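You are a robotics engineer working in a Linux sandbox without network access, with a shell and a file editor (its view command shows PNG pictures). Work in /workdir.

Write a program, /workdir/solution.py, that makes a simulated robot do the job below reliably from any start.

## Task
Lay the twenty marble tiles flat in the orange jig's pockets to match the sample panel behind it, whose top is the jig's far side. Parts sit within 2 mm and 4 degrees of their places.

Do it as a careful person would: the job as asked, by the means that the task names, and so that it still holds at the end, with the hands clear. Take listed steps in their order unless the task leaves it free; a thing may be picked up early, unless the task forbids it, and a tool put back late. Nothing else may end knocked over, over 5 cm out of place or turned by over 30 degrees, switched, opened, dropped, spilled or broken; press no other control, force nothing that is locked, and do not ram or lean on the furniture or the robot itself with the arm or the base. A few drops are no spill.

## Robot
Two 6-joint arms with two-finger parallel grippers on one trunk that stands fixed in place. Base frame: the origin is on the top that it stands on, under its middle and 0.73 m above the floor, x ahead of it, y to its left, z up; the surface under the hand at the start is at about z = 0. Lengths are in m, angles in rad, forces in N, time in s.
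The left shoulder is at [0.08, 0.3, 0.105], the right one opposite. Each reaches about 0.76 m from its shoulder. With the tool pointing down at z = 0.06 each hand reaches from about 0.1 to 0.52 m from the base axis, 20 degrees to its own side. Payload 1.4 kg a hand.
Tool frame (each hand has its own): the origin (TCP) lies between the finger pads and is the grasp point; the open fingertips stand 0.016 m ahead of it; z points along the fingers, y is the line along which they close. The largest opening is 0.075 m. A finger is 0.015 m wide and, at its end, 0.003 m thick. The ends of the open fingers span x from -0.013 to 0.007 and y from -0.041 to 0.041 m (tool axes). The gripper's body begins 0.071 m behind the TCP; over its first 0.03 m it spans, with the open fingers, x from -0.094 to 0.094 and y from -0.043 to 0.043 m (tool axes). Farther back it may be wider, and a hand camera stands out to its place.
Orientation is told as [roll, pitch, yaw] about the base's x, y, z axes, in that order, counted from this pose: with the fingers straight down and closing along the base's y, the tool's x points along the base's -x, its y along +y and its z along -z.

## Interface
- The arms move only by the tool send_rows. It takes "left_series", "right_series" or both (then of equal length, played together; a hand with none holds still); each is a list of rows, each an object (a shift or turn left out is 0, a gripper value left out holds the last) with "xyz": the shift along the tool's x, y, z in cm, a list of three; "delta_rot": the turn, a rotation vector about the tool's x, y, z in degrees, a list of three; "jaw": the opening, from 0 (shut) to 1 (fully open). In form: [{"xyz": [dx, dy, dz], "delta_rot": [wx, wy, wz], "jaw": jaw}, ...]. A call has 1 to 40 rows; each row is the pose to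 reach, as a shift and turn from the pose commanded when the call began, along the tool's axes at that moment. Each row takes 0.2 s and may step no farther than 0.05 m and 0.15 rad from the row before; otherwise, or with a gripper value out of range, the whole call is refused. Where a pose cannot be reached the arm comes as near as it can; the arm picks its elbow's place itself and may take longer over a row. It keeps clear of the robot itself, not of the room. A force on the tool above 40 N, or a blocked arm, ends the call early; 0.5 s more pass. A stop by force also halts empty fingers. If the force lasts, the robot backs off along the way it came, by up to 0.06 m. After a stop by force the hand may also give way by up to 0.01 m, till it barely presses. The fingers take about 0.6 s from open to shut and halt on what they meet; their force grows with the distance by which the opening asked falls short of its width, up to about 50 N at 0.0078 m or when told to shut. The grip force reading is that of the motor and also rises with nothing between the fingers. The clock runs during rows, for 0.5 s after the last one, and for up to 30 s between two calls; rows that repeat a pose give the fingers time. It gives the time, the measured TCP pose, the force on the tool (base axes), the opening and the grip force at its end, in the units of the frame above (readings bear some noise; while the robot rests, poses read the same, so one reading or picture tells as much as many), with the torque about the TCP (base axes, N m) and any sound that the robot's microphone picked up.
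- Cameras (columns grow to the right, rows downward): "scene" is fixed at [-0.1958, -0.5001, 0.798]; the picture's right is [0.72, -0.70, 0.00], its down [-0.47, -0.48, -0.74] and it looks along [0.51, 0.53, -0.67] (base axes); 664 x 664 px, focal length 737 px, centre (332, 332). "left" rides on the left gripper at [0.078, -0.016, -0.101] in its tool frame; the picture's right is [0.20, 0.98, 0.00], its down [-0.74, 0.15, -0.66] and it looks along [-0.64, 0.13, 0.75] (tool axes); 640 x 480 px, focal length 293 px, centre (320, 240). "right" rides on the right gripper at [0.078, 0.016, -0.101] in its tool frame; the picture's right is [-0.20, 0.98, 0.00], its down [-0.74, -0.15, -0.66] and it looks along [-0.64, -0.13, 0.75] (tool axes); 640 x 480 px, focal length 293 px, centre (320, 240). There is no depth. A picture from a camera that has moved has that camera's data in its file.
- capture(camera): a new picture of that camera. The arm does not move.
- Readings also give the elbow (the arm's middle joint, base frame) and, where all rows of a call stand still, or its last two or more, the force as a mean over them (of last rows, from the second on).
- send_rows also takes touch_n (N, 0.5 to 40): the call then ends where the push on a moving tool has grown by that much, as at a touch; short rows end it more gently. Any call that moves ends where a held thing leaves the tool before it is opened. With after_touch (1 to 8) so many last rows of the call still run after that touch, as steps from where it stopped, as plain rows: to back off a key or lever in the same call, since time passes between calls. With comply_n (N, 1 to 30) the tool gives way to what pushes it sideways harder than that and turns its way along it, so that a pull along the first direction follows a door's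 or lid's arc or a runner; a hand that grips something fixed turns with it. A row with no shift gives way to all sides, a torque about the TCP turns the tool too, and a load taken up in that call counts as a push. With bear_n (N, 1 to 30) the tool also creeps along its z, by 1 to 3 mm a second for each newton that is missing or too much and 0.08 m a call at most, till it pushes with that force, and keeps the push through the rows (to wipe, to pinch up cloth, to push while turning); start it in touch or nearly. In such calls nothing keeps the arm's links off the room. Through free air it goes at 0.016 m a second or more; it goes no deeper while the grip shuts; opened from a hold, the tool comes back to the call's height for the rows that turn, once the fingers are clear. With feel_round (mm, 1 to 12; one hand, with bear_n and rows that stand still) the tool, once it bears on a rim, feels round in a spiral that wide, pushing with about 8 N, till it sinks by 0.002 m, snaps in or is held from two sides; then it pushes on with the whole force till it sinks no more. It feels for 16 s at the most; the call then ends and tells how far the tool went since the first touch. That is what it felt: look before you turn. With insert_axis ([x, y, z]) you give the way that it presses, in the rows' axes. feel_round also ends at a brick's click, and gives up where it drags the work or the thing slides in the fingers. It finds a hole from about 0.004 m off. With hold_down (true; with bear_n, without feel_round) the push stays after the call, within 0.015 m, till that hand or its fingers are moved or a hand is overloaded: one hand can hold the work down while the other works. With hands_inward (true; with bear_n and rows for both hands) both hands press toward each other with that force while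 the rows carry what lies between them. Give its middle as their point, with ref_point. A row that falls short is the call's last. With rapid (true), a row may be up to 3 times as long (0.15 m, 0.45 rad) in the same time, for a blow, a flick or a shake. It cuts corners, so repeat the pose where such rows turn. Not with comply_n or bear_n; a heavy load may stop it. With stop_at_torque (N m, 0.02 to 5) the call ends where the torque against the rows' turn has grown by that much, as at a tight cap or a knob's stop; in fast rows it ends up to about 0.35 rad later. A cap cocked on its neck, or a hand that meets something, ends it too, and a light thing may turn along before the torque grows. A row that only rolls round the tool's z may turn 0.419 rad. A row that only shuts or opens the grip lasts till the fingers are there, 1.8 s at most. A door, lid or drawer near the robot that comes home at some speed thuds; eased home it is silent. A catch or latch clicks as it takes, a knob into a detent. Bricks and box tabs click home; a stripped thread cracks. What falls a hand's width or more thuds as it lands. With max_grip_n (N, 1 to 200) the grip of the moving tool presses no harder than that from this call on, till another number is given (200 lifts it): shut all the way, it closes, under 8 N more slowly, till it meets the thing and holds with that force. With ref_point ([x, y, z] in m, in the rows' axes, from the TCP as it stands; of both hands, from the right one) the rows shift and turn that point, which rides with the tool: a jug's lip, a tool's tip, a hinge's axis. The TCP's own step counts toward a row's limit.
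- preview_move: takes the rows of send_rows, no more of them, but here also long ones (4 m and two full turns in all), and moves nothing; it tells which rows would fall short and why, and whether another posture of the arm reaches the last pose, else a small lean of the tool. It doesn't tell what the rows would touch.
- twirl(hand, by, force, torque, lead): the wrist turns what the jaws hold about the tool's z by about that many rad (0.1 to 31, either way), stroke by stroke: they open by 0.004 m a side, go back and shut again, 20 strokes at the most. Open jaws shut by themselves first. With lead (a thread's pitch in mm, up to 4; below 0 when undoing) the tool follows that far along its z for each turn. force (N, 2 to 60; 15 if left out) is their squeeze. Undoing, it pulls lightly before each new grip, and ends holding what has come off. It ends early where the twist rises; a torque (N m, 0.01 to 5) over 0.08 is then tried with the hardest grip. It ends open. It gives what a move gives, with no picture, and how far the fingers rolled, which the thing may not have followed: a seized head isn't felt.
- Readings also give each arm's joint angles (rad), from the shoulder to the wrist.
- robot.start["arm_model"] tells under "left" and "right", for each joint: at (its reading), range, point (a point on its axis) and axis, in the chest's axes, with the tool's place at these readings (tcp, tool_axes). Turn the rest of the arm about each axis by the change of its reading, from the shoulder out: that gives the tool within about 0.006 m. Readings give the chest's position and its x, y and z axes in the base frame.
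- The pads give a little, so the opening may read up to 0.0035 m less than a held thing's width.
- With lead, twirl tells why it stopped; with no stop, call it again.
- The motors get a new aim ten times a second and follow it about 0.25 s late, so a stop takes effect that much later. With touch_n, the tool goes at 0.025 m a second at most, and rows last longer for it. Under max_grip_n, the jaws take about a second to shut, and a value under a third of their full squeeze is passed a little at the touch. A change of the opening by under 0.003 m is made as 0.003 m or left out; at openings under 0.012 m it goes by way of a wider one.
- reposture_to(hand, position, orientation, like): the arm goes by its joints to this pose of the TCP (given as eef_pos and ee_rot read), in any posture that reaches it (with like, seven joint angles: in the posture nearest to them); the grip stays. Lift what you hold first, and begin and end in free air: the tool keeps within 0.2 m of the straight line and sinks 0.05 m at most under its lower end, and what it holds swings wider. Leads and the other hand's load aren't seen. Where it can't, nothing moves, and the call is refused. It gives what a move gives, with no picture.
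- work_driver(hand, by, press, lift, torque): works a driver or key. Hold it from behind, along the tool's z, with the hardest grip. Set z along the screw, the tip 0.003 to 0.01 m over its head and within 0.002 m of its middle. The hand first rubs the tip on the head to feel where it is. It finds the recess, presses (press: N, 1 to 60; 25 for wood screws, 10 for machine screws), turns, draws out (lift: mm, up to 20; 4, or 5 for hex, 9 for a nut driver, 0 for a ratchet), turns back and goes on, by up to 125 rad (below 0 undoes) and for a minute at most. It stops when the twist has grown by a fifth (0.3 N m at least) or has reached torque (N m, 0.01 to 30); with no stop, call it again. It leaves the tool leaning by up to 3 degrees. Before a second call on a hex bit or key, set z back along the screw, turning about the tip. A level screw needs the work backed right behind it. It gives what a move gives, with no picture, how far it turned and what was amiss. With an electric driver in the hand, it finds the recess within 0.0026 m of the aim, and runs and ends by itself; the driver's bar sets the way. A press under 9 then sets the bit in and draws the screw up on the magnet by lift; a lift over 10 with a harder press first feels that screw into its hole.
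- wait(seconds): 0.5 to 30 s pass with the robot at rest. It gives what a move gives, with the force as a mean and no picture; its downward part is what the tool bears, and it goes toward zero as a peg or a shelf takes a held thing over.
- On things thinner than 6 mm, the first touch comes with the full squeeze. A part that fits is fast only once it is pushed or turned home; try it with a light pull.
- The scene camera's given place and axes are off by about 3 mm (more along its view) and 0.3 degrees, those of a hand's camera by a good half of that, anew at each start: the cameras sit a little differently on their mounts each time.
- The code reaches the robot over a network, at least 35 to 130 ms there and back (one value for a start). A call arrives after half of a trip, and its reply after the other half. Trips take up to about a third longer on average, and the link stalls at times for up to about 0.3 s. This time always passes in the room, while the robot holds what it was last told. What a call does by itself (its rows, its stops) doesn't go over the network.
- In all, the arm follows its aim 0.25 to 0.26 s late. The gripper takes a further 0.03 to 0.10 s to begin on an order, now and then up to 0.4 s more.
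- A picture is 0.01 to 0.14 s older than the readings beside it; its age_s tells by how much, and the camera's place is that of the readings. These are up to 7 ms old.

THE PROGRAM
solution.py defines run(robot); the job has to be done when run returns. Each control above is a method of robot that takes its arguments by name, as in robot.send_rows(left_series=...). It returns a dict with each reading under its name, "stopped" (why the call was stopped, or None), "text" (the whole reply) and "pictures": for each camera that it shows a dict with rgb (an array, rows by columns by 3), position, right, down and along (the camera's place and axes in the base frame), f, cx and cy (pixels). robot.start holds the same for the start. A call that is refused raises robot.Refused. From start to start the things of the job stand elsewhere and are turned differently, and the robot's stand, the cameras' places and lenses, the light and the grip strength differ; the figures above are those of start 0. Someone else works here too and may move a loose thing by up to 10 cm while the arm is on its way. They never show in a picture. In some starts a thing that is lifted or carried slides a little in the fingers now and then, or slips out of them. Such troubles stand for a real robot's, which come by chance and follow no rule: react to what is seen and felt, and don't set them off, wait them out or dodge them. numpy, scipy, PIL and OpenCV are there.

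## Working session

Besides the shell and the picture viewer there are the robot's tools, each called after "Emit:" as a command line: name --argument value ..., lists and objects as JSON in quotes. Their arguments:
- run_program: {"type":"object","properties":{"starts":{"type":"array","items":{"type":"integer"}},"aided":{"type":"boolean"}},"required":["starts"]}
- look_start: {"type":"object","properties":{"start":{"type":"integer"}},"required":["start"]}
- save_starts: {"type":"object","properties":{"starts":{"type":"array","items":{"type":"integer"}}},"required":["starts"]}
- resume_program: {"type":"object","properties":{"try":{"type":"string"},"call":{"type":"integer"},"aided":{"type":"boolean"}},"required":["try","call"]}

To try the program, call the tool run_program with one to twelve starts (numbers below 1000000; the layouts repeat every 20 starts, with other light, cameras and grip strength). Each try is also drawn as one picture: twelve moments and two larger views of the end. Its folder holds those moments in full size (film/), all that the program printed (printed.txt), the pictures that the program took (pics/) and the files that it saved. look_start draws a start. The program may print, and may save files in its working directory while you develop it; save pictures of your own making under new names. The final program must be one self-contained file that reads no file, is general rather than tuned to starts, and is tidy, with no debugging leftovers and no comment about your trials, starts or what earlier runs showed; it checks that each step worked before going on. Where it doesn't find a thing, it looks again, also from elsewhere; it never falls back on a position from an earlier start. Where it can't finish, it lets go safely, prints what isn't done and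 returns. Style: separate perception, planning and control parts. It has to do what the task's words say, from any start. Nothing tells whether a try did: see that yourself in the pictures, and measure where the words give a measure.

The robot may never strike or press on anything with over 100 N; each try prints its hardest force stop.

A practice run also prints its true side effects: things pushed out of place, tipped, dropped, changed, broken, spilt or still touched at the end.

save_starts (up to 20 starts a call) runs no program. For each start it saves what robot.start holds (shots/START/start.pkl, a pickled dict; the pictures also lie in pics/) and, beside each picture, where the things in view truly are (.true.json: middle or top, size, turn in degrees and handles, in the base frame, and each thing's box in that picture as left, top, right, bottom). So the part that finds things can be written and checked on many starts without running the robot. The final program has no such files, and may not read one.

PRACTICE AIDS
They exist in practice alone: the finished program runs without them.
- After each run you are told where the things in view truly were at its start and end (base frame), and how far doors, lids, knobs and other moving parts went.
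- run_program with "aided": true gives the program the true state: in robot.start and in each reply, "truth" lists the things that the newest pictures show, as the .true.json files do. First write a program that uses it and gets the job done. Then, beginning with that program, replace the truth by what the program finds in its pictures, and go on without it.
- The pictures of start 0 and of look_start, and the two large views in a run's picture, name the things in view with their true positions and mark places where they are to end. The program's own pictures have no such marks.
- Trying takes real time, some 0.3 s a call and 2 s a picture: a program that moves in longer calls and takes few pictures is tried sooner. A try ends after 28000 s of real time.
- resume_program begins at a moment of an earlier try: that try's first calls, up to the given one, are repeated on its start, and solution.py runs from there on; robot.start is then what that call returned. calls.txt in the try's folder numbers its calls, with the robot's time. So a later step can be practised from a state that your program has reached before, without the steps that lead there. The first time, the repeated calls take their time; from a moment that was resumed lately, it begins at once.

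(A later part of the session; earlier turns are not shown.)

View /workdir/v/a.png

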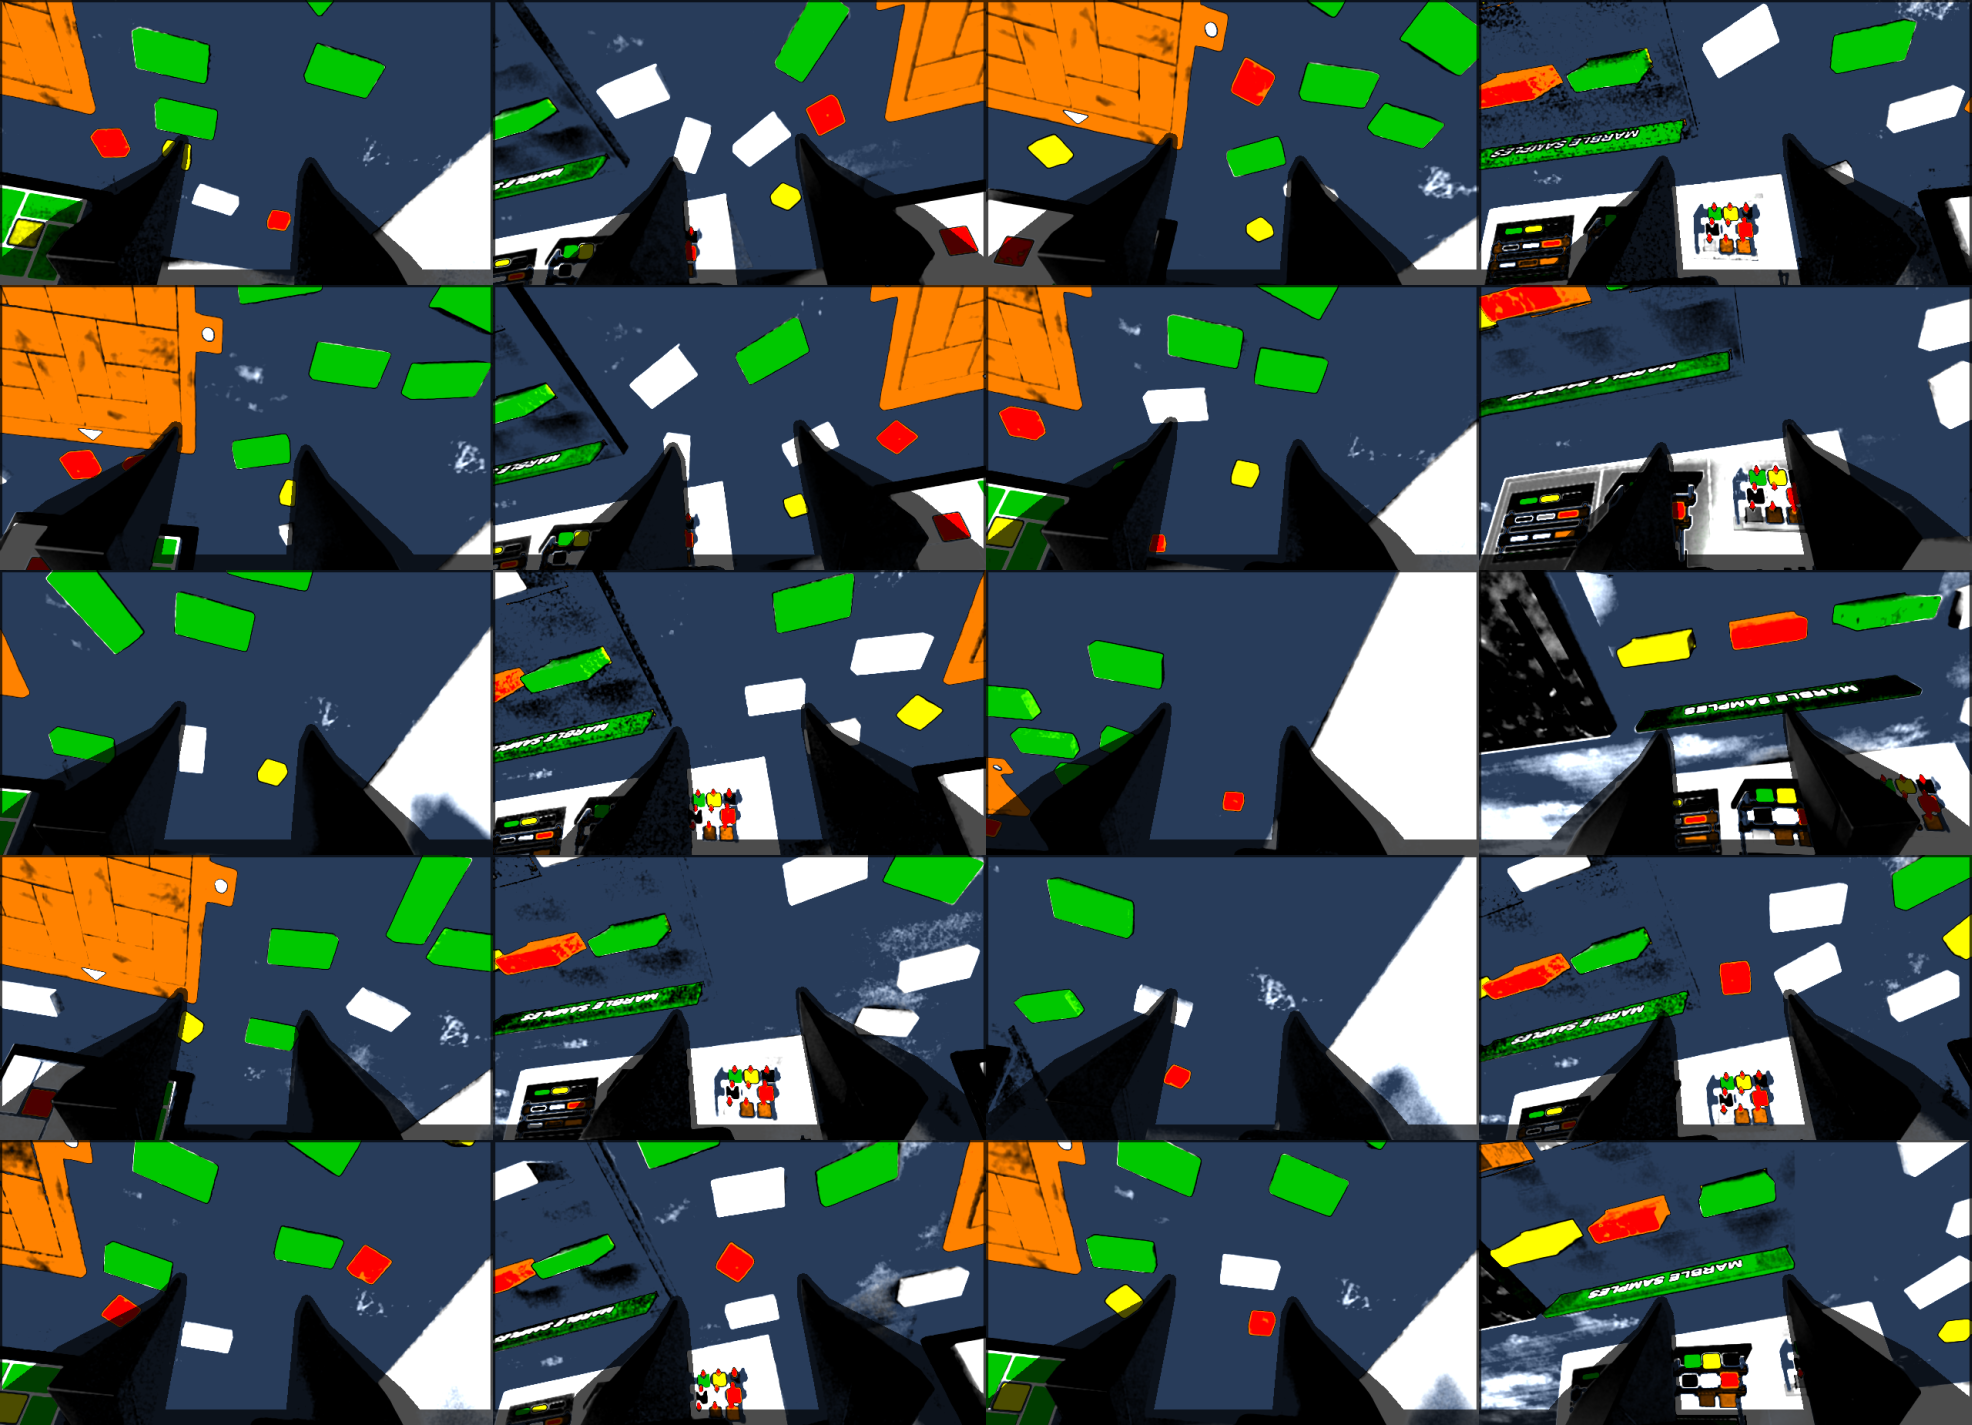

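View /workdir/v/b.png

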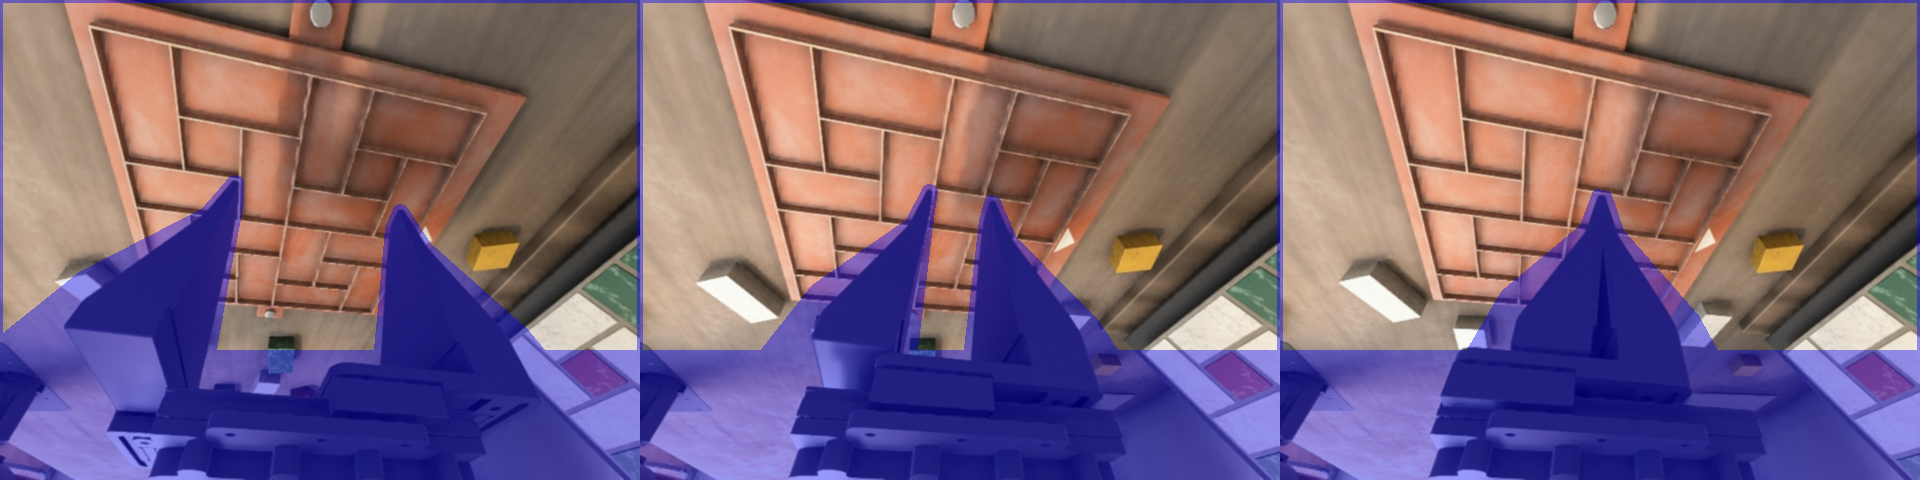

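```bash
cd /workdir && ls && cat parts/a_head.py && cat dev.py && cat kin.py
```

```text
colst.py
dev.py
exbase.py
fit004.pkl
jerr.py
jig0.py
jig1.py
jig2.py
kin.py
kin0.py
parts
pics
plot0.py
rect.py
runs
shots
showlog.py
solution.py
start0
t1.py
tips.py
tips2.py
v
"""Lay twenty marble tiles in the jig's pockets so that they match the sample panel.

The file has four parts: geometry, perception, planning and control; run() ties them together.
Lengths are in m and angles in rad. Poses are 4 x 4 matrices in the robot's base frame.
"""
import copy
import itertools

import cv2
import numpy as np
from scipy.spatial.transform import Rotation

# ======================================================================================
# Geometry
# ======================================================================================

MM = 0.001
DEG = np.pi / 180
TOOL_DOWN = np.diag([-1.0, 1.0, -1.0])

PITCH = 30 * MM
TILE_HEIGHT = 15 * MM
LONG = (57 * MM, 27 * MM, TILE_HEIGHT)
SQUARE = (27 * MM, 27 * MM, TILE_HEIGHT)
TILE_SIZES = {"white": LONG, "green": LONG, "red": SQUARE, "yellow": SQUARE}

FLOOR = 4 * MM
RIB_TOP = 8 * MM
PLATE = np.array([[-100, -100], [110, -100], [110, 100], [-100, 100]]) * MM

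# Pockets as (row, column, rows, columns); row 0 is the far side, column 0 the left one.
PINWHEEL = [(0, 0, 2, 1), (0, 1, 1, 2), (1, 2, 2, 1), (2, 0, 1, 2), (1, 1, 1, 1)]
POCKETS = [(r + top, c + left, h, w) for top in (0, 3) for left in (0, 3) for r, c, h, w in PINWHEEL]

TIP = 15.5 * MM
TIP_HALF_WIDTH = 6 * MM
MAX_OPENING = 75 * MM


def turn(vector):
    return Rotation.from_rotvec(vector).as_matrix()


def turn_z(angle):
    return turn([0, 0, angle])


def make_pose(rotation=np.eye(3), position=(0, 0, 0)):
    pose = np.eye(4)
    pose[:3, :3], pose[:3, 3] = rotation, position
    return pose


def inverse(pose):
    return make_pose(pose[:3, :3].T, -pose[:3, :3].T @ pose[:3, 3])


def apply(pose, points):
    return np.asarray(points) @ pose[:3, :3].T + pose[:3, 3]


def nudge(pose, step):
    """The pose shifted by step[:3] and turned about its own origin by step[3:]."""
    return make_pose(turn(step[3:]) @ pose[:3, :3], pose[:3, 3] + step[:3])


def difference(goal, pose):
    """The step that nudges pose onto goal."""
    rotation = Rotation.from_matrix(goal[:3, :3] @ pose[:3, :3].T)
    return np.r_[goal[:3, 3] - pose[:3, 3], rotation.as_rotvec()]


def raised(pose, height):
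    return nudge(pose, np.array([0, 0, height, 0, 0, 0]))


def yaw_of(pose):
    return np.arctan2(pose[1, 0], pose[0, 0])


def wrap(angle, period=2 * np.pi):
    return (angle + period / 2) % period - period / 2


def spread(*sigmas):
    """A covariance with these standard deviations."""
    return np.diag(np.square(sigmas))


def flat_spread(shift, yaw):
    """The covariance of a thing that is known to lie flat."""
    return spread(shift, shift, 0.03 * MM, 0.03 * DEG, 0.03 * DEG, yaw)


class Tile:
    """A tile: its colour, the pose of its middle (x along its length) and how well that is known."""

    def __init__(self, colour, pose, covariance):
        self.colour, self.pose, self.covariance = colour, pose, covariance
        self.half = np.array(TILE_SIZES[colour]) / 2
        self.support = 0.0
        self.seen = 0.0

    @property
    def xy(self):
        return self.pose[:2, 3]

    @property
    def symmetry(self):
        return np.pi / 2 if self.half[0] == self.half[1] else np.pi

    def corners(self):
        return apply(self.pose, np.array(list(itertools.product((-1, 1), repeat=3))) * self.half)

    def distance(self, points):
        """Distance of points from the tile's surface, below zero inside it."""
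        beyond = np.abs(apply(inverse(self.pose), points)) - self.half
        return np.linalg.norm(np.maximum(beyond, 0), axis=-1) + np.minimum(beyond.max(-1), 0)


def pocket_pose(jig, pocket):
    """The pose of a tile that lies in this pocket."""
    row, column, rows, columns = pocket
    middle = [(3 - row - rows / 2) * PITCH, (3 - column - columns / 2) * PITCH, FLOOR + TILE_HEIGHT / 2]
    return jig @ make_pose(turn_z(np.pi / 2 if columns > rows else 0), middle)


def rib_segments():
    """The middle lines of the ribs' tops in the jig's frame, cell by cell."""
    ends = set()
    for row, column, rows, columns in POCKETS:
        for r in range(row, row + rows):
            ends |= {((r, c), (r + 1, c)) for c in (column, column + columns)}
        for c in range(column, column + columns):
            ends |= {((r, c), (r, c + 1)) for r in (row, row + rows)}
    flat = (3 - np.array(sorted(ends))) * PITCH
    return np.concatenate([flat, np.full((len(flat), 2, 1), RIB_TOP)], axis=2)


RIBS = rib_segments()


def finger_sections(opening, side):
    """Cross-sections of one finger in the tool's frame, from its tip upward."""
    levels = [(15.6, -5.8, 6.6, 2.6, 2.6), (-11, -27.5, 6.8, 7.5, 5), (-48, -58, 8, 29, 12), (-71, -75, 10, 33, 20)]
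    sections = np.array([[[far, 0, z], [near, 0, z], [near, thick, z], [far, thin, z]]
                         for z, far, near, thick, thin in levels]) * MM
    return (sections + [0, opening / 2, 0]) * [1, side, 1]

import glob, json, pickle, sys, time
_src=''.join(open(f).read() for f in sorted(glob.glob('/workdir/parts/[a-y]_*.py')))
open('/workdir/v/all.py','w').write(_src)
exec(compile(_src,'/workdir/v/all.py','exec'))
np.set_printoptions(precision=2,suppress=True,linewidth=200)
def load(fn):
    p=json.load(open(fn[:-4]+'.json')); p={k:np.array(v) if isinstance(v,list) else v for k,v in p.items()}
    p['rgb']=cv2.imread(fn)[...,::-1].copy(); return p
def start(s): return pickle.load(open(f'/workdir/shots/{s}/start.pkl','rb'))
def truth(s): return json.load(open(f'/workdir/shots/{s}/pics/000_scene.true.json'))['things']
def nominal(S):
    s=1 if S=='left' else -1
    T=np.eye(4); R=np.array([[0.2030*s,-0.7386,-0.6429],[0.9792,0.1531*s,0.1332*s],[0,-0.6565,0.7543]])
    U,_,V=np.linalg.svd(R); T[:3,:3]=U@V; T[:3,3]=[0.0776,-0.016*s,-0.1003]; return T
def canvas(view,k=1):
    im=np.clip(view.rgb[...,::-1],0,255).astype('u1')
    return cv2.resize(im,None,fx=k,fy=k,interpolation=cv2.INTER_CUBIC)
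def draw_tile(im,view,t,k=1,col=(255,0,255)):
    c=(view.project(t.corners())+.5)*k-.5
    for i in range(8):
        for b in(1,2,4):
            if not i&b and (i&1 or b==1 or True):
                cv2.line(im,tuple(np.clip(c[i]*16,-1e5,1e5).astype(int)),tuple(np.clip(c[i|b]*16,-1e5,1e5).astype(int)),col if (i&1) else tuple(int(x*.6) for x in col),1,cv2.LINE_AA,4)
def draw_jig(im,view,jig,k=1,col=(255,255,0)):
    for s in RIBS:
        c=(view.project(apply(jig,s))+.5)*k-.5
        cv2.line(im,tuple(np.clip(c[0]*16,-1e5,1e5).astype(int)),tuple(np.clip(c[1]*16,-1e5,1e5).astype(int)),col,1,cv2.LINE_AA,4)
def labels(view):
    im=np.zeros(view.rgb.shape,'f4')
    for n,c in dict(green=(0,200,0),yellow=(0,255,255),red=(0,0,255),white=(255,255,255),orange=(0,130,255),wood=(90,60,40)).items():
        im+=view.colours[n][...,None]*np.array(c,'f4')
    return np.clip(im*(.3+.7*view.clear[...,None]),0,255).astype('u1')
def sheet(ims,n,fn='/workdir/v/a.png'):
    ims=list(ims)
    while len(ims)%n: ims.append(np.zeros_like(ims[0]))
    cv2.imwrite(fn,np.vstack([np.hstack(ims[i:i+n]) for i in range(0,len(ims),n)]))
import numpy as np
from scipy.spatial.transform import Rotation as Rot
R0=np.diag([-1.,1,-1])
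def ori(rpy): return Rot.from_euler('xyz',rpy).as_matrix()@R0
def ik(side,p,R):
    """angles in a side-free convention: q1 about +z, q5 about +x, q6 about +z"""
    b=np.array([0.06,0.3 if side=='left' else -0.3,0.105])
    W=p-0.044*R[:,0]-0.1662*R[:,2]-b
    q1=np.arctan2(W[1],W[0]); r=np.hypot(W[0],W[1])-0.02
    M=Rot.from_euler('z',-q1).as_matrix()@R@R0.T
    ph,q5,q6=Rot.from_matrix(M).as_euler('YXZ')
    x=r+0.074*np.sin(ph); z=W[2]+0.074*np.cos(ph)
    a,c=0.264,np.hypot(.245,.06); d=np.hypot(x,z)
    q2=np.arctan2(x,z)-np.arccos((a*a+d*d-c*c)/(2*a*d))
    q3=np.pi-np.arccos((a*a+c*c-d*d)/(2*a*c))+np.arctan2(.06,.245)
    q4=ph+np.pi-q2-q3
    return np.array([q1,q2,q3,q4,q5,q6])
```

```bash
cd /workdir && cat parts/b_percept.py
```

```text
# ======================================================================================
# Perception
# ======================================================================================

HAND_BODY_ROW = 350
FINGER_OUTLINE = np.array([[6.7, 6.6, -7], [6.6, 2.56, 15.6], [5.7, 0.05, 15.5], [-5.8, 0, 15.2], [-21.5, 0.6, -3.9]]) * MM


def stated_pose(picture):
    """The camera's pose as the picture states it: x right, y down, z along the view."""
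    left, _, right = np.linalg.svd(np.array([picture["right"], picture["down"], picture["along"]]).T)
    return make_pose(left @ right, picture["position"])


class View:
    """A picture, the pose of its camera and the pixels that the robot's own hand covers."""

    def __init__(self, picture, pose, covariance):
        self.rgb = cv2.GaussianBlur(np.asarray(picture["rgb"], np.float32), (0, 0), 0.55)
        self.focal = picture["f"]
        self.centre = np.array([picture["cx"], picture["cy"]]) - 0.5
        self.pose, self.covariance = pose, covariance
        self.clear = np.ones(self.rgb.shape[:2], np.float32)
        self.clear[:3], self.clear[-3:], self.clear[:, :3], self.clear[:, -3:] = 0, 0, 0, 0
        self._colours = None

    @property
    def eye(self):
        return self.pose[:3, 3]

    def pixels(self, local):
        return self.focal * local[..., :2] / np.maximum(local[..., 2:], 1e-3) + self.centre

    def project(self, points):
        return self.pixels(apply(inverse(self.pose), points))

    def on_plane(self, pixels, height):
        """Where the rays through these pixels meet a level plane; far away if they never do."""
        flat = (np.asarray(pixels) - self.centre) / self.focal
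        rays = np.concatenate([flat, np.ones_like(flat[..., :1])], -1) @ self.pose[:3, :3].T
        return self.eye + rays * (height - self.eye[2]) / np.minimum(rays[..., 2:], -1e-3)

    def cover_hand(self, mount, opening):
        for side in (-1, 1):
            sections = self.pixels(apply(inverse(mount), finger_sections(opening, side)))
            for lower, upper in zip(sections, sections[1:]):
                hull = cv2.convexHull(np.round(np.r_[lower, upper]).astype(np.int32))
                cv2.fillConvexPoly(self.clear, hull, 0)
                cv2.polylines(self.clear, [hull], True, 0, 7)
        self.clear[HAND_BODY_ROW:] = 0

    def is_clear(self, pixels):
        return sample(self.clear, pixels) > 0.99

    @property
    def colours(self):
        if self._colours is None:
            self._colours = classify_colours(self)
        return self._colours


def sample(image, pixels):
    """The image's values at these pixels, zero outside it."""
    flat = np.clip(pixels, -9, 9999).reshape(-1, 2).astype(np.float32)
    padded = np.zeros((len(flat) // 512 + 1, 512, 2), np.float32)
    padded.reshape(-1, 2)[:len(flat)] = flat
    values = cv2.remap(image, padded, None, cv2.INTER_LINEAR)
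    return values.reshape((-1,) + image.shape[2:])[:len(flat)].reshape(pixels.shape[:-1] + image.shape[2:])


def ramp(value, low, high):
    return np.clip((value - low) / (high - low), 0, 1).astype(np.float32)


def classify_colours(view):
    """How much each pixel looks like each material, judged against the bench's wood."""
    log = np.log(cv2.GaussianBlur(view.rgb, (0, 0), 0.8) + 4)
    red, yellow, light = log[..., 0] - log[..., 1], log[..., 1] - log[..., 2], log.mean(2)
    rows, columns = np.mgrid[:red.shape[0]:4, :red.shape[1]:4]
    ground = view.on_plane(np.stack([columns, rows], -1), 0)
    near = (np.abs(ground[..., 0] - 0.32) < 0.32) & (np.abs(ground[..., 1]) < 0.6) & (view.clear[::4, ::4] > 0)
    tints = np.stack([red, yellow, light], -1)[::4, ::4]
    woody = near & (np.abs(tints[..., 0] - 0.18) < 0.12) & (np.abs(tints[..., 1] - 0.15) < 0.17)
    wood = np.median(tints[woody], axis=0) if woody.sum() > 150 else np.array([0.18, 0.14, np.median(light)])
    red, yellow, light = red - wood[0], yellow - wood[1], light - wood[2]
    crimson = 0.85 * (red - 0.2) - yellow
    return {
        "green": ramp(-red, 0.17, 0.27) * ramp(yellow, -0.09, -0.03),
        "yellow": ramp(yellow - np.maximum(red, 0), 0.16, 0.3),
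        "red": ramp(red, 0.18, 0.28) * ramp(crimson, 0.07, 0.15),
        "white": ramp(-red - yellow + 0.2 * np.maximum(light, 0), 0.08, 0.15) * ramp(light, -0.35, -0.05)
        * ramp(red, -0.27, -0.2),
        "orange": ramp(red, 0.1, 0.2) * ramp(crimson, 0.15, 0.07) * ramp(yellow - red, 0.2, 0.1),
        "wood": ramp(np.hypot(red, yellow * 0.8), 0.11, 0.07),
    }


# ---- Edges ---------------------------------------------------------------------------

def points_along(view, starts, ends, spacing=4.0, margin=3.5):
    """Points on segments, evenly spaced in the picture; also their directions and segments' numbers."""
    lengths = np.minimum(np.linalg.norm(view.project(ends) - view.project(starts), axis=1), 400)
    counts = np.maximum(((lengths - 2 * margin) / spacing + 1).astype(int), 0)
    index = np.repeat(np.arange(len(starts)), counts)
    rank = np.arange(len(index)) - np.repeat(np.cumsum(counts) - counts, counts)
    share = 0.5 + (rank - (counts[index] - 1) / 2) * spacing / lengths[index]
    directions = (ends - starts)[index]
    return starts[index] + directions * share[:, None], directions, index


def image_normals(view, points, directions, outward):
    """The points' pixels, and the edge's normals there that point the way of outward."""
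    pixels = view.project(points)
    along = view.project(points + directions * 1e-3) - pixels
    normals = along[:, ::-1] * [-1, 1] / np.linalg.norm(along, axis=1, keepdims=True)
    side = np.sum((view.project(points + outward * 1e-4) - pixels) * normals, axis=1)
    return pixels, normals * np.where(side < 0, -1, 1)[:, None]


PROFILE_STEP = 0.5
PROFILE_PAD = 4


def profiles(view, pixels, normals, radius):
    """Colours across an edge, averaged along it, and the offsets at which they were taken."""
    reach = int(np.ceil(radius / PROFILE_STEP)) + PROFILE_PAD + 1
    offsets = np.arange(-reach, reach + 1) * PROFILE_STEP
    across = pixels[:, None] + normals[:, None] * offsets[:, None]
    along = normals[:, ::-1] * [-1, 1]
    grid = across[:, :, None] + along[:, None, None] * np.arange(-2, 3)[:, None]
    return sample(view.rgb, grid).mean(2), offsets[PROFILE_PAD:-PROFILE_PAD]


def shifted(profile, steps):
    return profile[:, PROFILE_PAD + steps:profile.shape[1] - PROFILE_PAD + steps]


def best_peak(response, weight, offsets, radius):
    """The offset and strength of each response's best peak."""
    before, here, after = response[:, :-2], response[:, 1:-1], response[:, 2:]
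    strength = np.where((here >= before) & (here > after), here * weight[:, 1:-1], 0)
    best = np.argmax(strength * np.exp(-0.5 * (offsets[1:-1] / radius) ** 2), axis=1)
    at = np.arange(len(best)), best
    fraction = 0.5 * (before[at] - after[at]) / np.minimum(before[at] - 2 * here[at] + after[at], -1e-6)
    return offsets[1:-1][best] + PROFILE_STEP * np.clip(fraction, -1, 1), strength[at]


def find_steps(view, pixels, normals, inside, radius):
    """Where the colour leaves that of the face inside the edge."""
    profile, offsets = profiles(view, pixels, normals, radius)
    response = np.linalg.norm(shifted(profile, 1) - shifted(profile, -1), axis=2)
    unlike = np.linalg.norm(profile - inside[:, None], axis=2) + 4
    inner, outer = shifted(unlike, -3), shifted(unlike, 3)
    offset, strength = best_peak(response, ramp(outer / (inner + outer), 0.35, 0.7), offsets, radius)
    return offset, ramp(strength, 2.5, 9)


def find_ridges(view, pixels, normals, radius):
    """Where a rib's light top runs; normals point away from its visible flank."""
    profile, offsets = profiles(view, pixels, normals, radius)
    grey = profile.mean(2)
    response = shifted(grey, 0) - (shifted(grey, -3) + shifted(grey, 3)) / 2
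    warm = ramp(np.log((shifted(profile, 0)[..., 0] + 4) / (shifted(profile, 0)[..., 2] + 4)), 0.15, 0.3)
    offset, strength = best_peak(response, warm * (shifted(grey, 0) > shifted(grey, -3) - 3), offsets, radius)
    return offset, ramp(strength, 2.5, 9)


def hidden_by(view, points, tiles, margin=0.7 * MM):
    """Which points lie behind one of these tiles."""
    hidden = np.zeros(len(points), bool)
    for tile in tiles:
        back = inverse(tile.pose)
        eye = apply(back, view.eye)
        rays = apply(back, points) - eye + 1e-12
        first, second = (-tile.half - margin - eye) / rays, (tile.half + margin - eye) / rays
        enter, leave = np.minimum(first, second).max(1), np.maximum(first, second).min(1)
        hidden |= (enter < leave) & (enter < 1) & (leave > 0)
    return hidden


def face_colour(view, tile, normal, others):
    """The middling colour of what shows of a tile's face, or None."""
    first, second = np.eye(3)[normal == 0]
    grid = np.linspace(-0.75, 0.75, 6)
    points = apply(tile.pose, np.array([normal + a * first + b * second for a in grid for b in grid]) * tile.half)
    pixels = view.project(points)
    shown = view.is_clear(pixels) & ~hidden_by(view, points, others, 0)
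    return np.median(sample(view.rgb, pixels[shown]), axis=0) if shown.sum() >= 3 else None


def tile_edges(view, tile, others, top_only):
    """The edges of a tile that can be measured: their ends, outward ways and the colours inside."""
    eye = apply(inverse(tile.pose), view.eye)
    up, sides = np.eye(3)[2], [np.array(n, float) for n in ((1, 0, 0), (0, 1, 0), (-1, 0, 0), (0, -1, 0))]
    facing = [eye @ n > np.abs(n) @ tile.half for n in sides]
    top = face_colour(view, tile, up, others)
    edges = []
    for k, side in enumerate(sides):
        ahead = sides[(k + 1) % 4]
        rim = view.project(apply(tile.pose, np.array([side + up, side + up + ahead * 0.1, side - up]) * tile.half))
        along, down = rim[1] - rim[0], rim[2] - rim[0]
        if facing[k] and abs(along[0] * down[1] - along[1] * down[0]) < 3 * np.linalg.norm(along):
            continue
        if top is not None:
            edges.append((side + up - ahead, side + up + ahead, side, top))
        colour = face_colour(view, tile, side, others) if facing[k] else None
        if colour is None:
            continue
        if not top_only:
            edges.append((side - up - ahead, side - up + ahead, -up, colour))
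        for way, neighbour in ((ahead, (k + 1) % 4), (-ahead, (k - 1) % 4)):
            if not facing[neighbour]:
                edges.append((side + way + up, side + way - up * (0.2 if top_only else 1), way, colour))
    if not edges:
        return None
    starts, ends, outward, inside = (np.array(part) for part in zip(*edges))
    return apply(tile.pose, starts * tile.half), apply(tile.pose, ends * tile.half), outward @ tile.pose[:3, :3].T, inside


def measure_tile(view, tile, others, top_only, radius):
    """Edge points of a tile, the pixels where they were found, their normals and weights."""
    edges = tile_edges(view, tile, others, top_only)
    if edges is None:
        return None
    starts, ends, outward, inside = edges
    points, directions, index = points_along(view, starts, ends)
    pixels, normals = image_normals(view, points, directions, outward[index])
    keep = view.is_clear(pixels) & ~hidden_by(view, points, others)
    if keep.sum() < 3:
        return None
    offset, weight = find_steps(view, pixels[keep], normals[keep], inside[index][keep], radius)
    return points[keep], pixels[keep] + normals[keep] * offset[:, None], normals[keep], weight


def measure_ribs(view, jig, tiles, radius):
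    points, directions, _ = points_along(view, apply(jig, RIBS[:, 0]), apply(jig, RIBS[:, 1]), 6.0, 6.0)
    pixels, normals = image_normals(view, points, directions, np.array([0, 0, 1.0]))
    keep = view.is_clear(pixels) & ~hidden_by(view, points, tiles, 2.2 * MM)
    if keep.sum() < 3:
        return None
    offset, weight = find_ridges(view, pixels[keep], normals[keep], radius)
    return points[keep], pixels[keep] + normals[keep] * offset[:, None], normals[keep], weight


# ---- Fitting -------------------------------------------------------------------------

EDGE_NOISE = 0.6


def edge_terms(view, points, found, normals):
    """Each edge's miss in pixels, and how it changes as its point moves."""
    local = apply(inverse(view.pose), points)
    miss = np.sum((view.pixels(local) - found) * normals, axis=1)
    slope = np.c_[normals, -np.sum(normals * local[:, :2], axis=1) / local[:, 2]] * view.focal / local[:, 2:]
    return miss, slope @ view.pose[:3, :3].T


def rigid_slopes(slope, points, origin):
    return np.c_[slope, np.cross(points - origin, slope)]


def fit(view, tiles=(), jig=None, held=None, radii=(5, 3, 1.5), blockers=()):
    """Refines the camera's pose and those of the tiles, all together, from the picture's edges.

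    The tiles stand still in the world and a held one rides with the camera. Each pose comes with a
    covariance, which the fit updates. Each tile is told how many edge points showed and what share of
    them bore it out. Returns the number of rib points that bore the jig out.
    """
    bodies = [view] + list(tiles) + ([held] if held else [])
    solids = bodies[1:] + list(blockers)
    priors = [np.linalg.inv(body.covariance) for body in bodies]
    begun = [body.pose for body in bodies]
    moved = np.zeros((len(bodies), 6))
    ribs_seen = 0
    for radius in radii:
        found = [measure_ribs(view, jig, solids, radius) if jig is not None else None]
        for tile in bodies[1:]:
            others = [other for other in solids if other is not tile and np.linalg.norm(other.xy - tile.xy) < 0.13]
            in_jig = tile is not held and jig is not None and over_jig(jig, tile.xy)
            found.append(measure_tile(view, tile, others, in_jig, radius))
        anchors = [np.eye(4)] + [inverse(body.pose) for body in bodies[1:]]
        for scale in (0.7 * radius, 0.45 * radius, 0.3 * radius):
            normal_matrix, gradient = np.zeros((6 * len(bodies),) * 2), np.zeros(6 * len(bodies))
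            for k, (body, measured) in enumerate(zip(bodies, found)):
                own = np.arange(6 * k, 6 * k + 6)
                normal_matrix[np.ix_(own, own)] += priors[k]
                gradient[own] += priors[k] @ moved[k]
                if measured is None:
                    body.seen, body.support = 0, 0.0
                    continue
                points, pixels, normals, weight = measured
                points = apply(body.pose @ anchors[k], points) if k else points
                miss, slope = edge_terms(view, points, pixels, normals)
                agree = (np.abs(miss) < 0.9) & (weight > 0.2)
                body.seen, body.support = len(miss), agree.mean()
                if k == 0:
                    ribs_seen, slopes = agree.sum(), -rigid_slopes(slope, points, view.eye)
                else:
                    slopes = rigid_slopes(slope, points, body.pose[:3, 3])
                    if body is not held:
                        slopes, own = np.c_[-rigid_slopes(slope, points, view.eye), slopes], np.r_[0:6, own]
                weighted = slopes.T * weight / (1 + (miss / scale) ** 2) / EDGE_NOISE ** 2
                normal_matrix[np.ix_(own, own)] += weighted @ slopes
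                gradient[own] += weighted @ miss
            moved -= np.linalg.solve(normal_matrix, gradient).reshape(-1, 6)
            for body, start, step in zip(bodies, begun, moved):
                body.pose = nudge(start, step)
            if held:
                held.pose = view.pose @ inverse(begun[0]) @ held.pose
    covariance = np.linalg.inv(normal_matrix)
    for k, body in enumerate(bodies):
        body.covariance = covariance[6 * k:6 * k + 6, 6 * k:6 * k + 6]
    return ribs_seen


def over_jig(jig, xy, margin=0.0):
    local = apply(inverse(jig), np.r_[xy, 0])[:2]
    return bool(np.all(local > PLATE.min(0) - margin) and np.all(local < PLATE.max(0) + margin))


def fit_mount(picture, mount, opening):
    """The camera's true pose on the hand, from the outline of the fingertips; None if they don't show well."""
    view = View(picture, mount, None)
    prior = np.linalg.inv(spread(2 * MM, 1.5 * MM, 2 * MM, 0.1 * DEG, 0.1 * DEG, 0.1 * DEG))
    outlines = [(FINGER_OUTLINE + [0, opening / 2, 0]) * [1, side, 1] for side in (-1, 1)]
    starts, ends = np.concatenate([o[:-1] for o in outlines]), np.concatenate([o[1:] for o in outlines])
    outward = np.array([[0, 1, 0], [0, 0, 1], [0, -1, 0], [0, -1, 0]] * 2) * np.repeat([[1, -1, 1], [1, 1, 1]], 4, axis=0)
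    moved = np.zeros(6)
    for radius in (10, 7, 4, 2, 1.5):
        points, directions, index = points_along(view, starts, ends, 2.5, 1.8)
        pixels, normals = image_normals(view, points, directions, outward[index])
        dark = np.median(sample(view.rgb, view.project(np.array([[0, s * (opening / 2 + MM), -5 * MM] for s in (-1, 1)]))), 0)
        offset, weight = find_steps(view, pixels, normals, np.tile(dark, (len(pixels), 1)), radius)
        for scale in (0.7 * radius, 0.45 * radius, 0.3 * radius):
            miss, slope = edge_terms(view, points, pixels + normals * offset[:, None], normals)
            slopes = -rigid_slopes(slope, points, view.eye)
            weighted = slopes.T * weight / (1 + (miss / scale) ** 2) / 0.4 ** 2
            moved -= np.linalg.solve(weighted @ slopes + prior, weighted @ miss + prior @ moved)
            view.pose = nudge(mount, moved)
    return view.pose, np.mean((np.abs(miss) < 0.5) & (weight > 0.3))


# ---- Finding things ------------------------------------------------------------------

def plan_view(view, image, middle, height, size, step):
    """The image redrawn from above on a level square; rows run along x and columns along y."""
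    ticks = (np.arange(size) - size // 2) * step
    x, y = np.meshgrid(ticks + middle[0], ticks + middle[1], indexing="ij")
    return sample(image, view.project(np.stack([x, y, np.full_like(x, height)], -1)))


def drawn(polygon, size, step):
    """The convex hull of points (x, y) drawn as a plan view about the origin."""
    canvas = np.zeros((size, size), np.uint8)
    corners = np.round((polygon[:, ::-1] / step + size // 2) * 16).astype(np.int32)
    cv2.fillConvexPoly(canvas, cv2.convexHull(corners), 1, shift=4)
    return canvas.astype(np.float32)


def match_tile(view, colour, image, middle, foot):
    """The level tile near middle whose outline best covers the colour, and a score up to 1."""
    step, height = 1.5 * MM, foot + TILE_HEIGHT / 2
    likeness = plan_view(view, image * view.clear, middle, height, 125, step)
    known = plan_view(view, view.clear, middle, height, 125, step)
    best = None, -1.0
    tile = Tile(colour, np.eye(4), flat_spread(2.5 * MM, 5 * DEG))
    for yaw in np.arange(0, tile.symmetry, 6 * DEG):
        tile.pose = make_pose(turn_z(yaw), [*middle, height])
        outline = view.on_plane(view.project(tile.corners()), height)[:, :2] - middle
        whole, top = drawn(outline, 81, step), drawn(outline[1::2], 81, step)
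        ring = cv2.dilate(whole, np.ones((7, 7))) - whole
        inner = 0.55 * top + 0.45 * whole if colour == "white" else whole
        shown, filled, spilt = (cv2.matchTemplate(a, b / b.sum(), cv2.TM_CCORR)
                                for a, b in ((known, inner), (likeness, inner), (likeness, ring)))
        score = (filled + 0.85 * (1 - shown)) - 0.7 * spilt - 3 * np.maximum(0.55 - shown, 0)
        at = np.unravel_index(score.argmax(), score.shape)
        if score[at] > best[1]:
            best = make_pose(turn_z(yaw), [*(middle + (np.array(at) - 22) * step), height]), score[at]
    tile.pose = best[0]
    return tile, best[1]


def silhouette(view, tile, grow=0):
    canvas = np.zeros(view.clear.shape, np.uint8)
    hull = cv2.convexHull(np.round(np.clip(view.project(tile.corners()), -2000, 2000)).astype(np.int32))
    cv2.fillConvexPoly(canvas, hull, 1)
    if grow:
        cv2.polylines(canvas, [hull], True, 1, 2 * grow + 1)
    return canvas > 0


def surround_share(view, tile, names):
    """The share of a band round the tile that shows one of these materials."""
    angles = np.linspace(0, 2 * np.pi, 40, endpoint=False)
    ring = np.c_[np.cos(angles), np.sin(angles), np.zeros(40)] * (tile.half * 1.25 + 12 * MM) - [0, 0, tile.half[2]]
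    points = apply(tile.pose, ring)
    pixels = view.project(points)
    pixels = pixels[view.is_clear(pixels) & ~hidden_by(view, points, [tile], 2 * MM)]
    return np.mean(np.max([sample(view.colours[name], pixels) for name in names], axis=0)) if len(pixels) else 0.0


def find_tiles(view, wanted, ignore=(), foot=0.0, colours=tuple(TILE_SIZES)):
    """Level tiles whose place wanted(xy) accepts, apart from those in ignore."""
    tiles = []
    for colour in colours:
        image = view.colours[colour] * view.clear
        for known in ignore:
            image[silhouette(view, known, 2)] = 0
        blobs = cv2.morphologyEx((image > 0.5).astype(np.uint8), cv2.MORPH_OPEN, np.ones((3, 3)))
        count, labels, stats, _ = cv2.connectedComponentsWithStats(blobs)
        for label in np.flatnonzero(stats[1:, cv2.CC_STAT_AREA] > 30) + 1:
            rest = labels == label
            for _ in range(3):
                depth = cv2.distanceTransform(rest.astype(np.uint8), cv2.DIST_L2, 3)
                core = np.argwhere(depth > 0.8 * depth.max())[:, ::-1]
                seed = core[np.argmin(np.linalg.norm(core - core.mean(0), axis=1))]
                middle = view.on_plane(seed, foot + TILE_HEIGHT / 2)
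                if not wanted(middle[:2]) or np.linalg.norm(middle[:2] - view.eye[:2]) > 2.2 * (view.eye[2] - foot):
                    break
                area = silhouette(view, Tile(colour, make_pose(position=middle), None)).sum()
                if not 0.3 * area < rest.sum() < 4 * area:
                    break
                tile, tile.match = match_tile(view, colour, image, middle[:2], foot)
                if tile.match < 0.5:
                    break
                tiles.append(tile)
                rest &= ~silhouette(view, tile, 2)
                if not rest.any():
                    break
    return tiles
```

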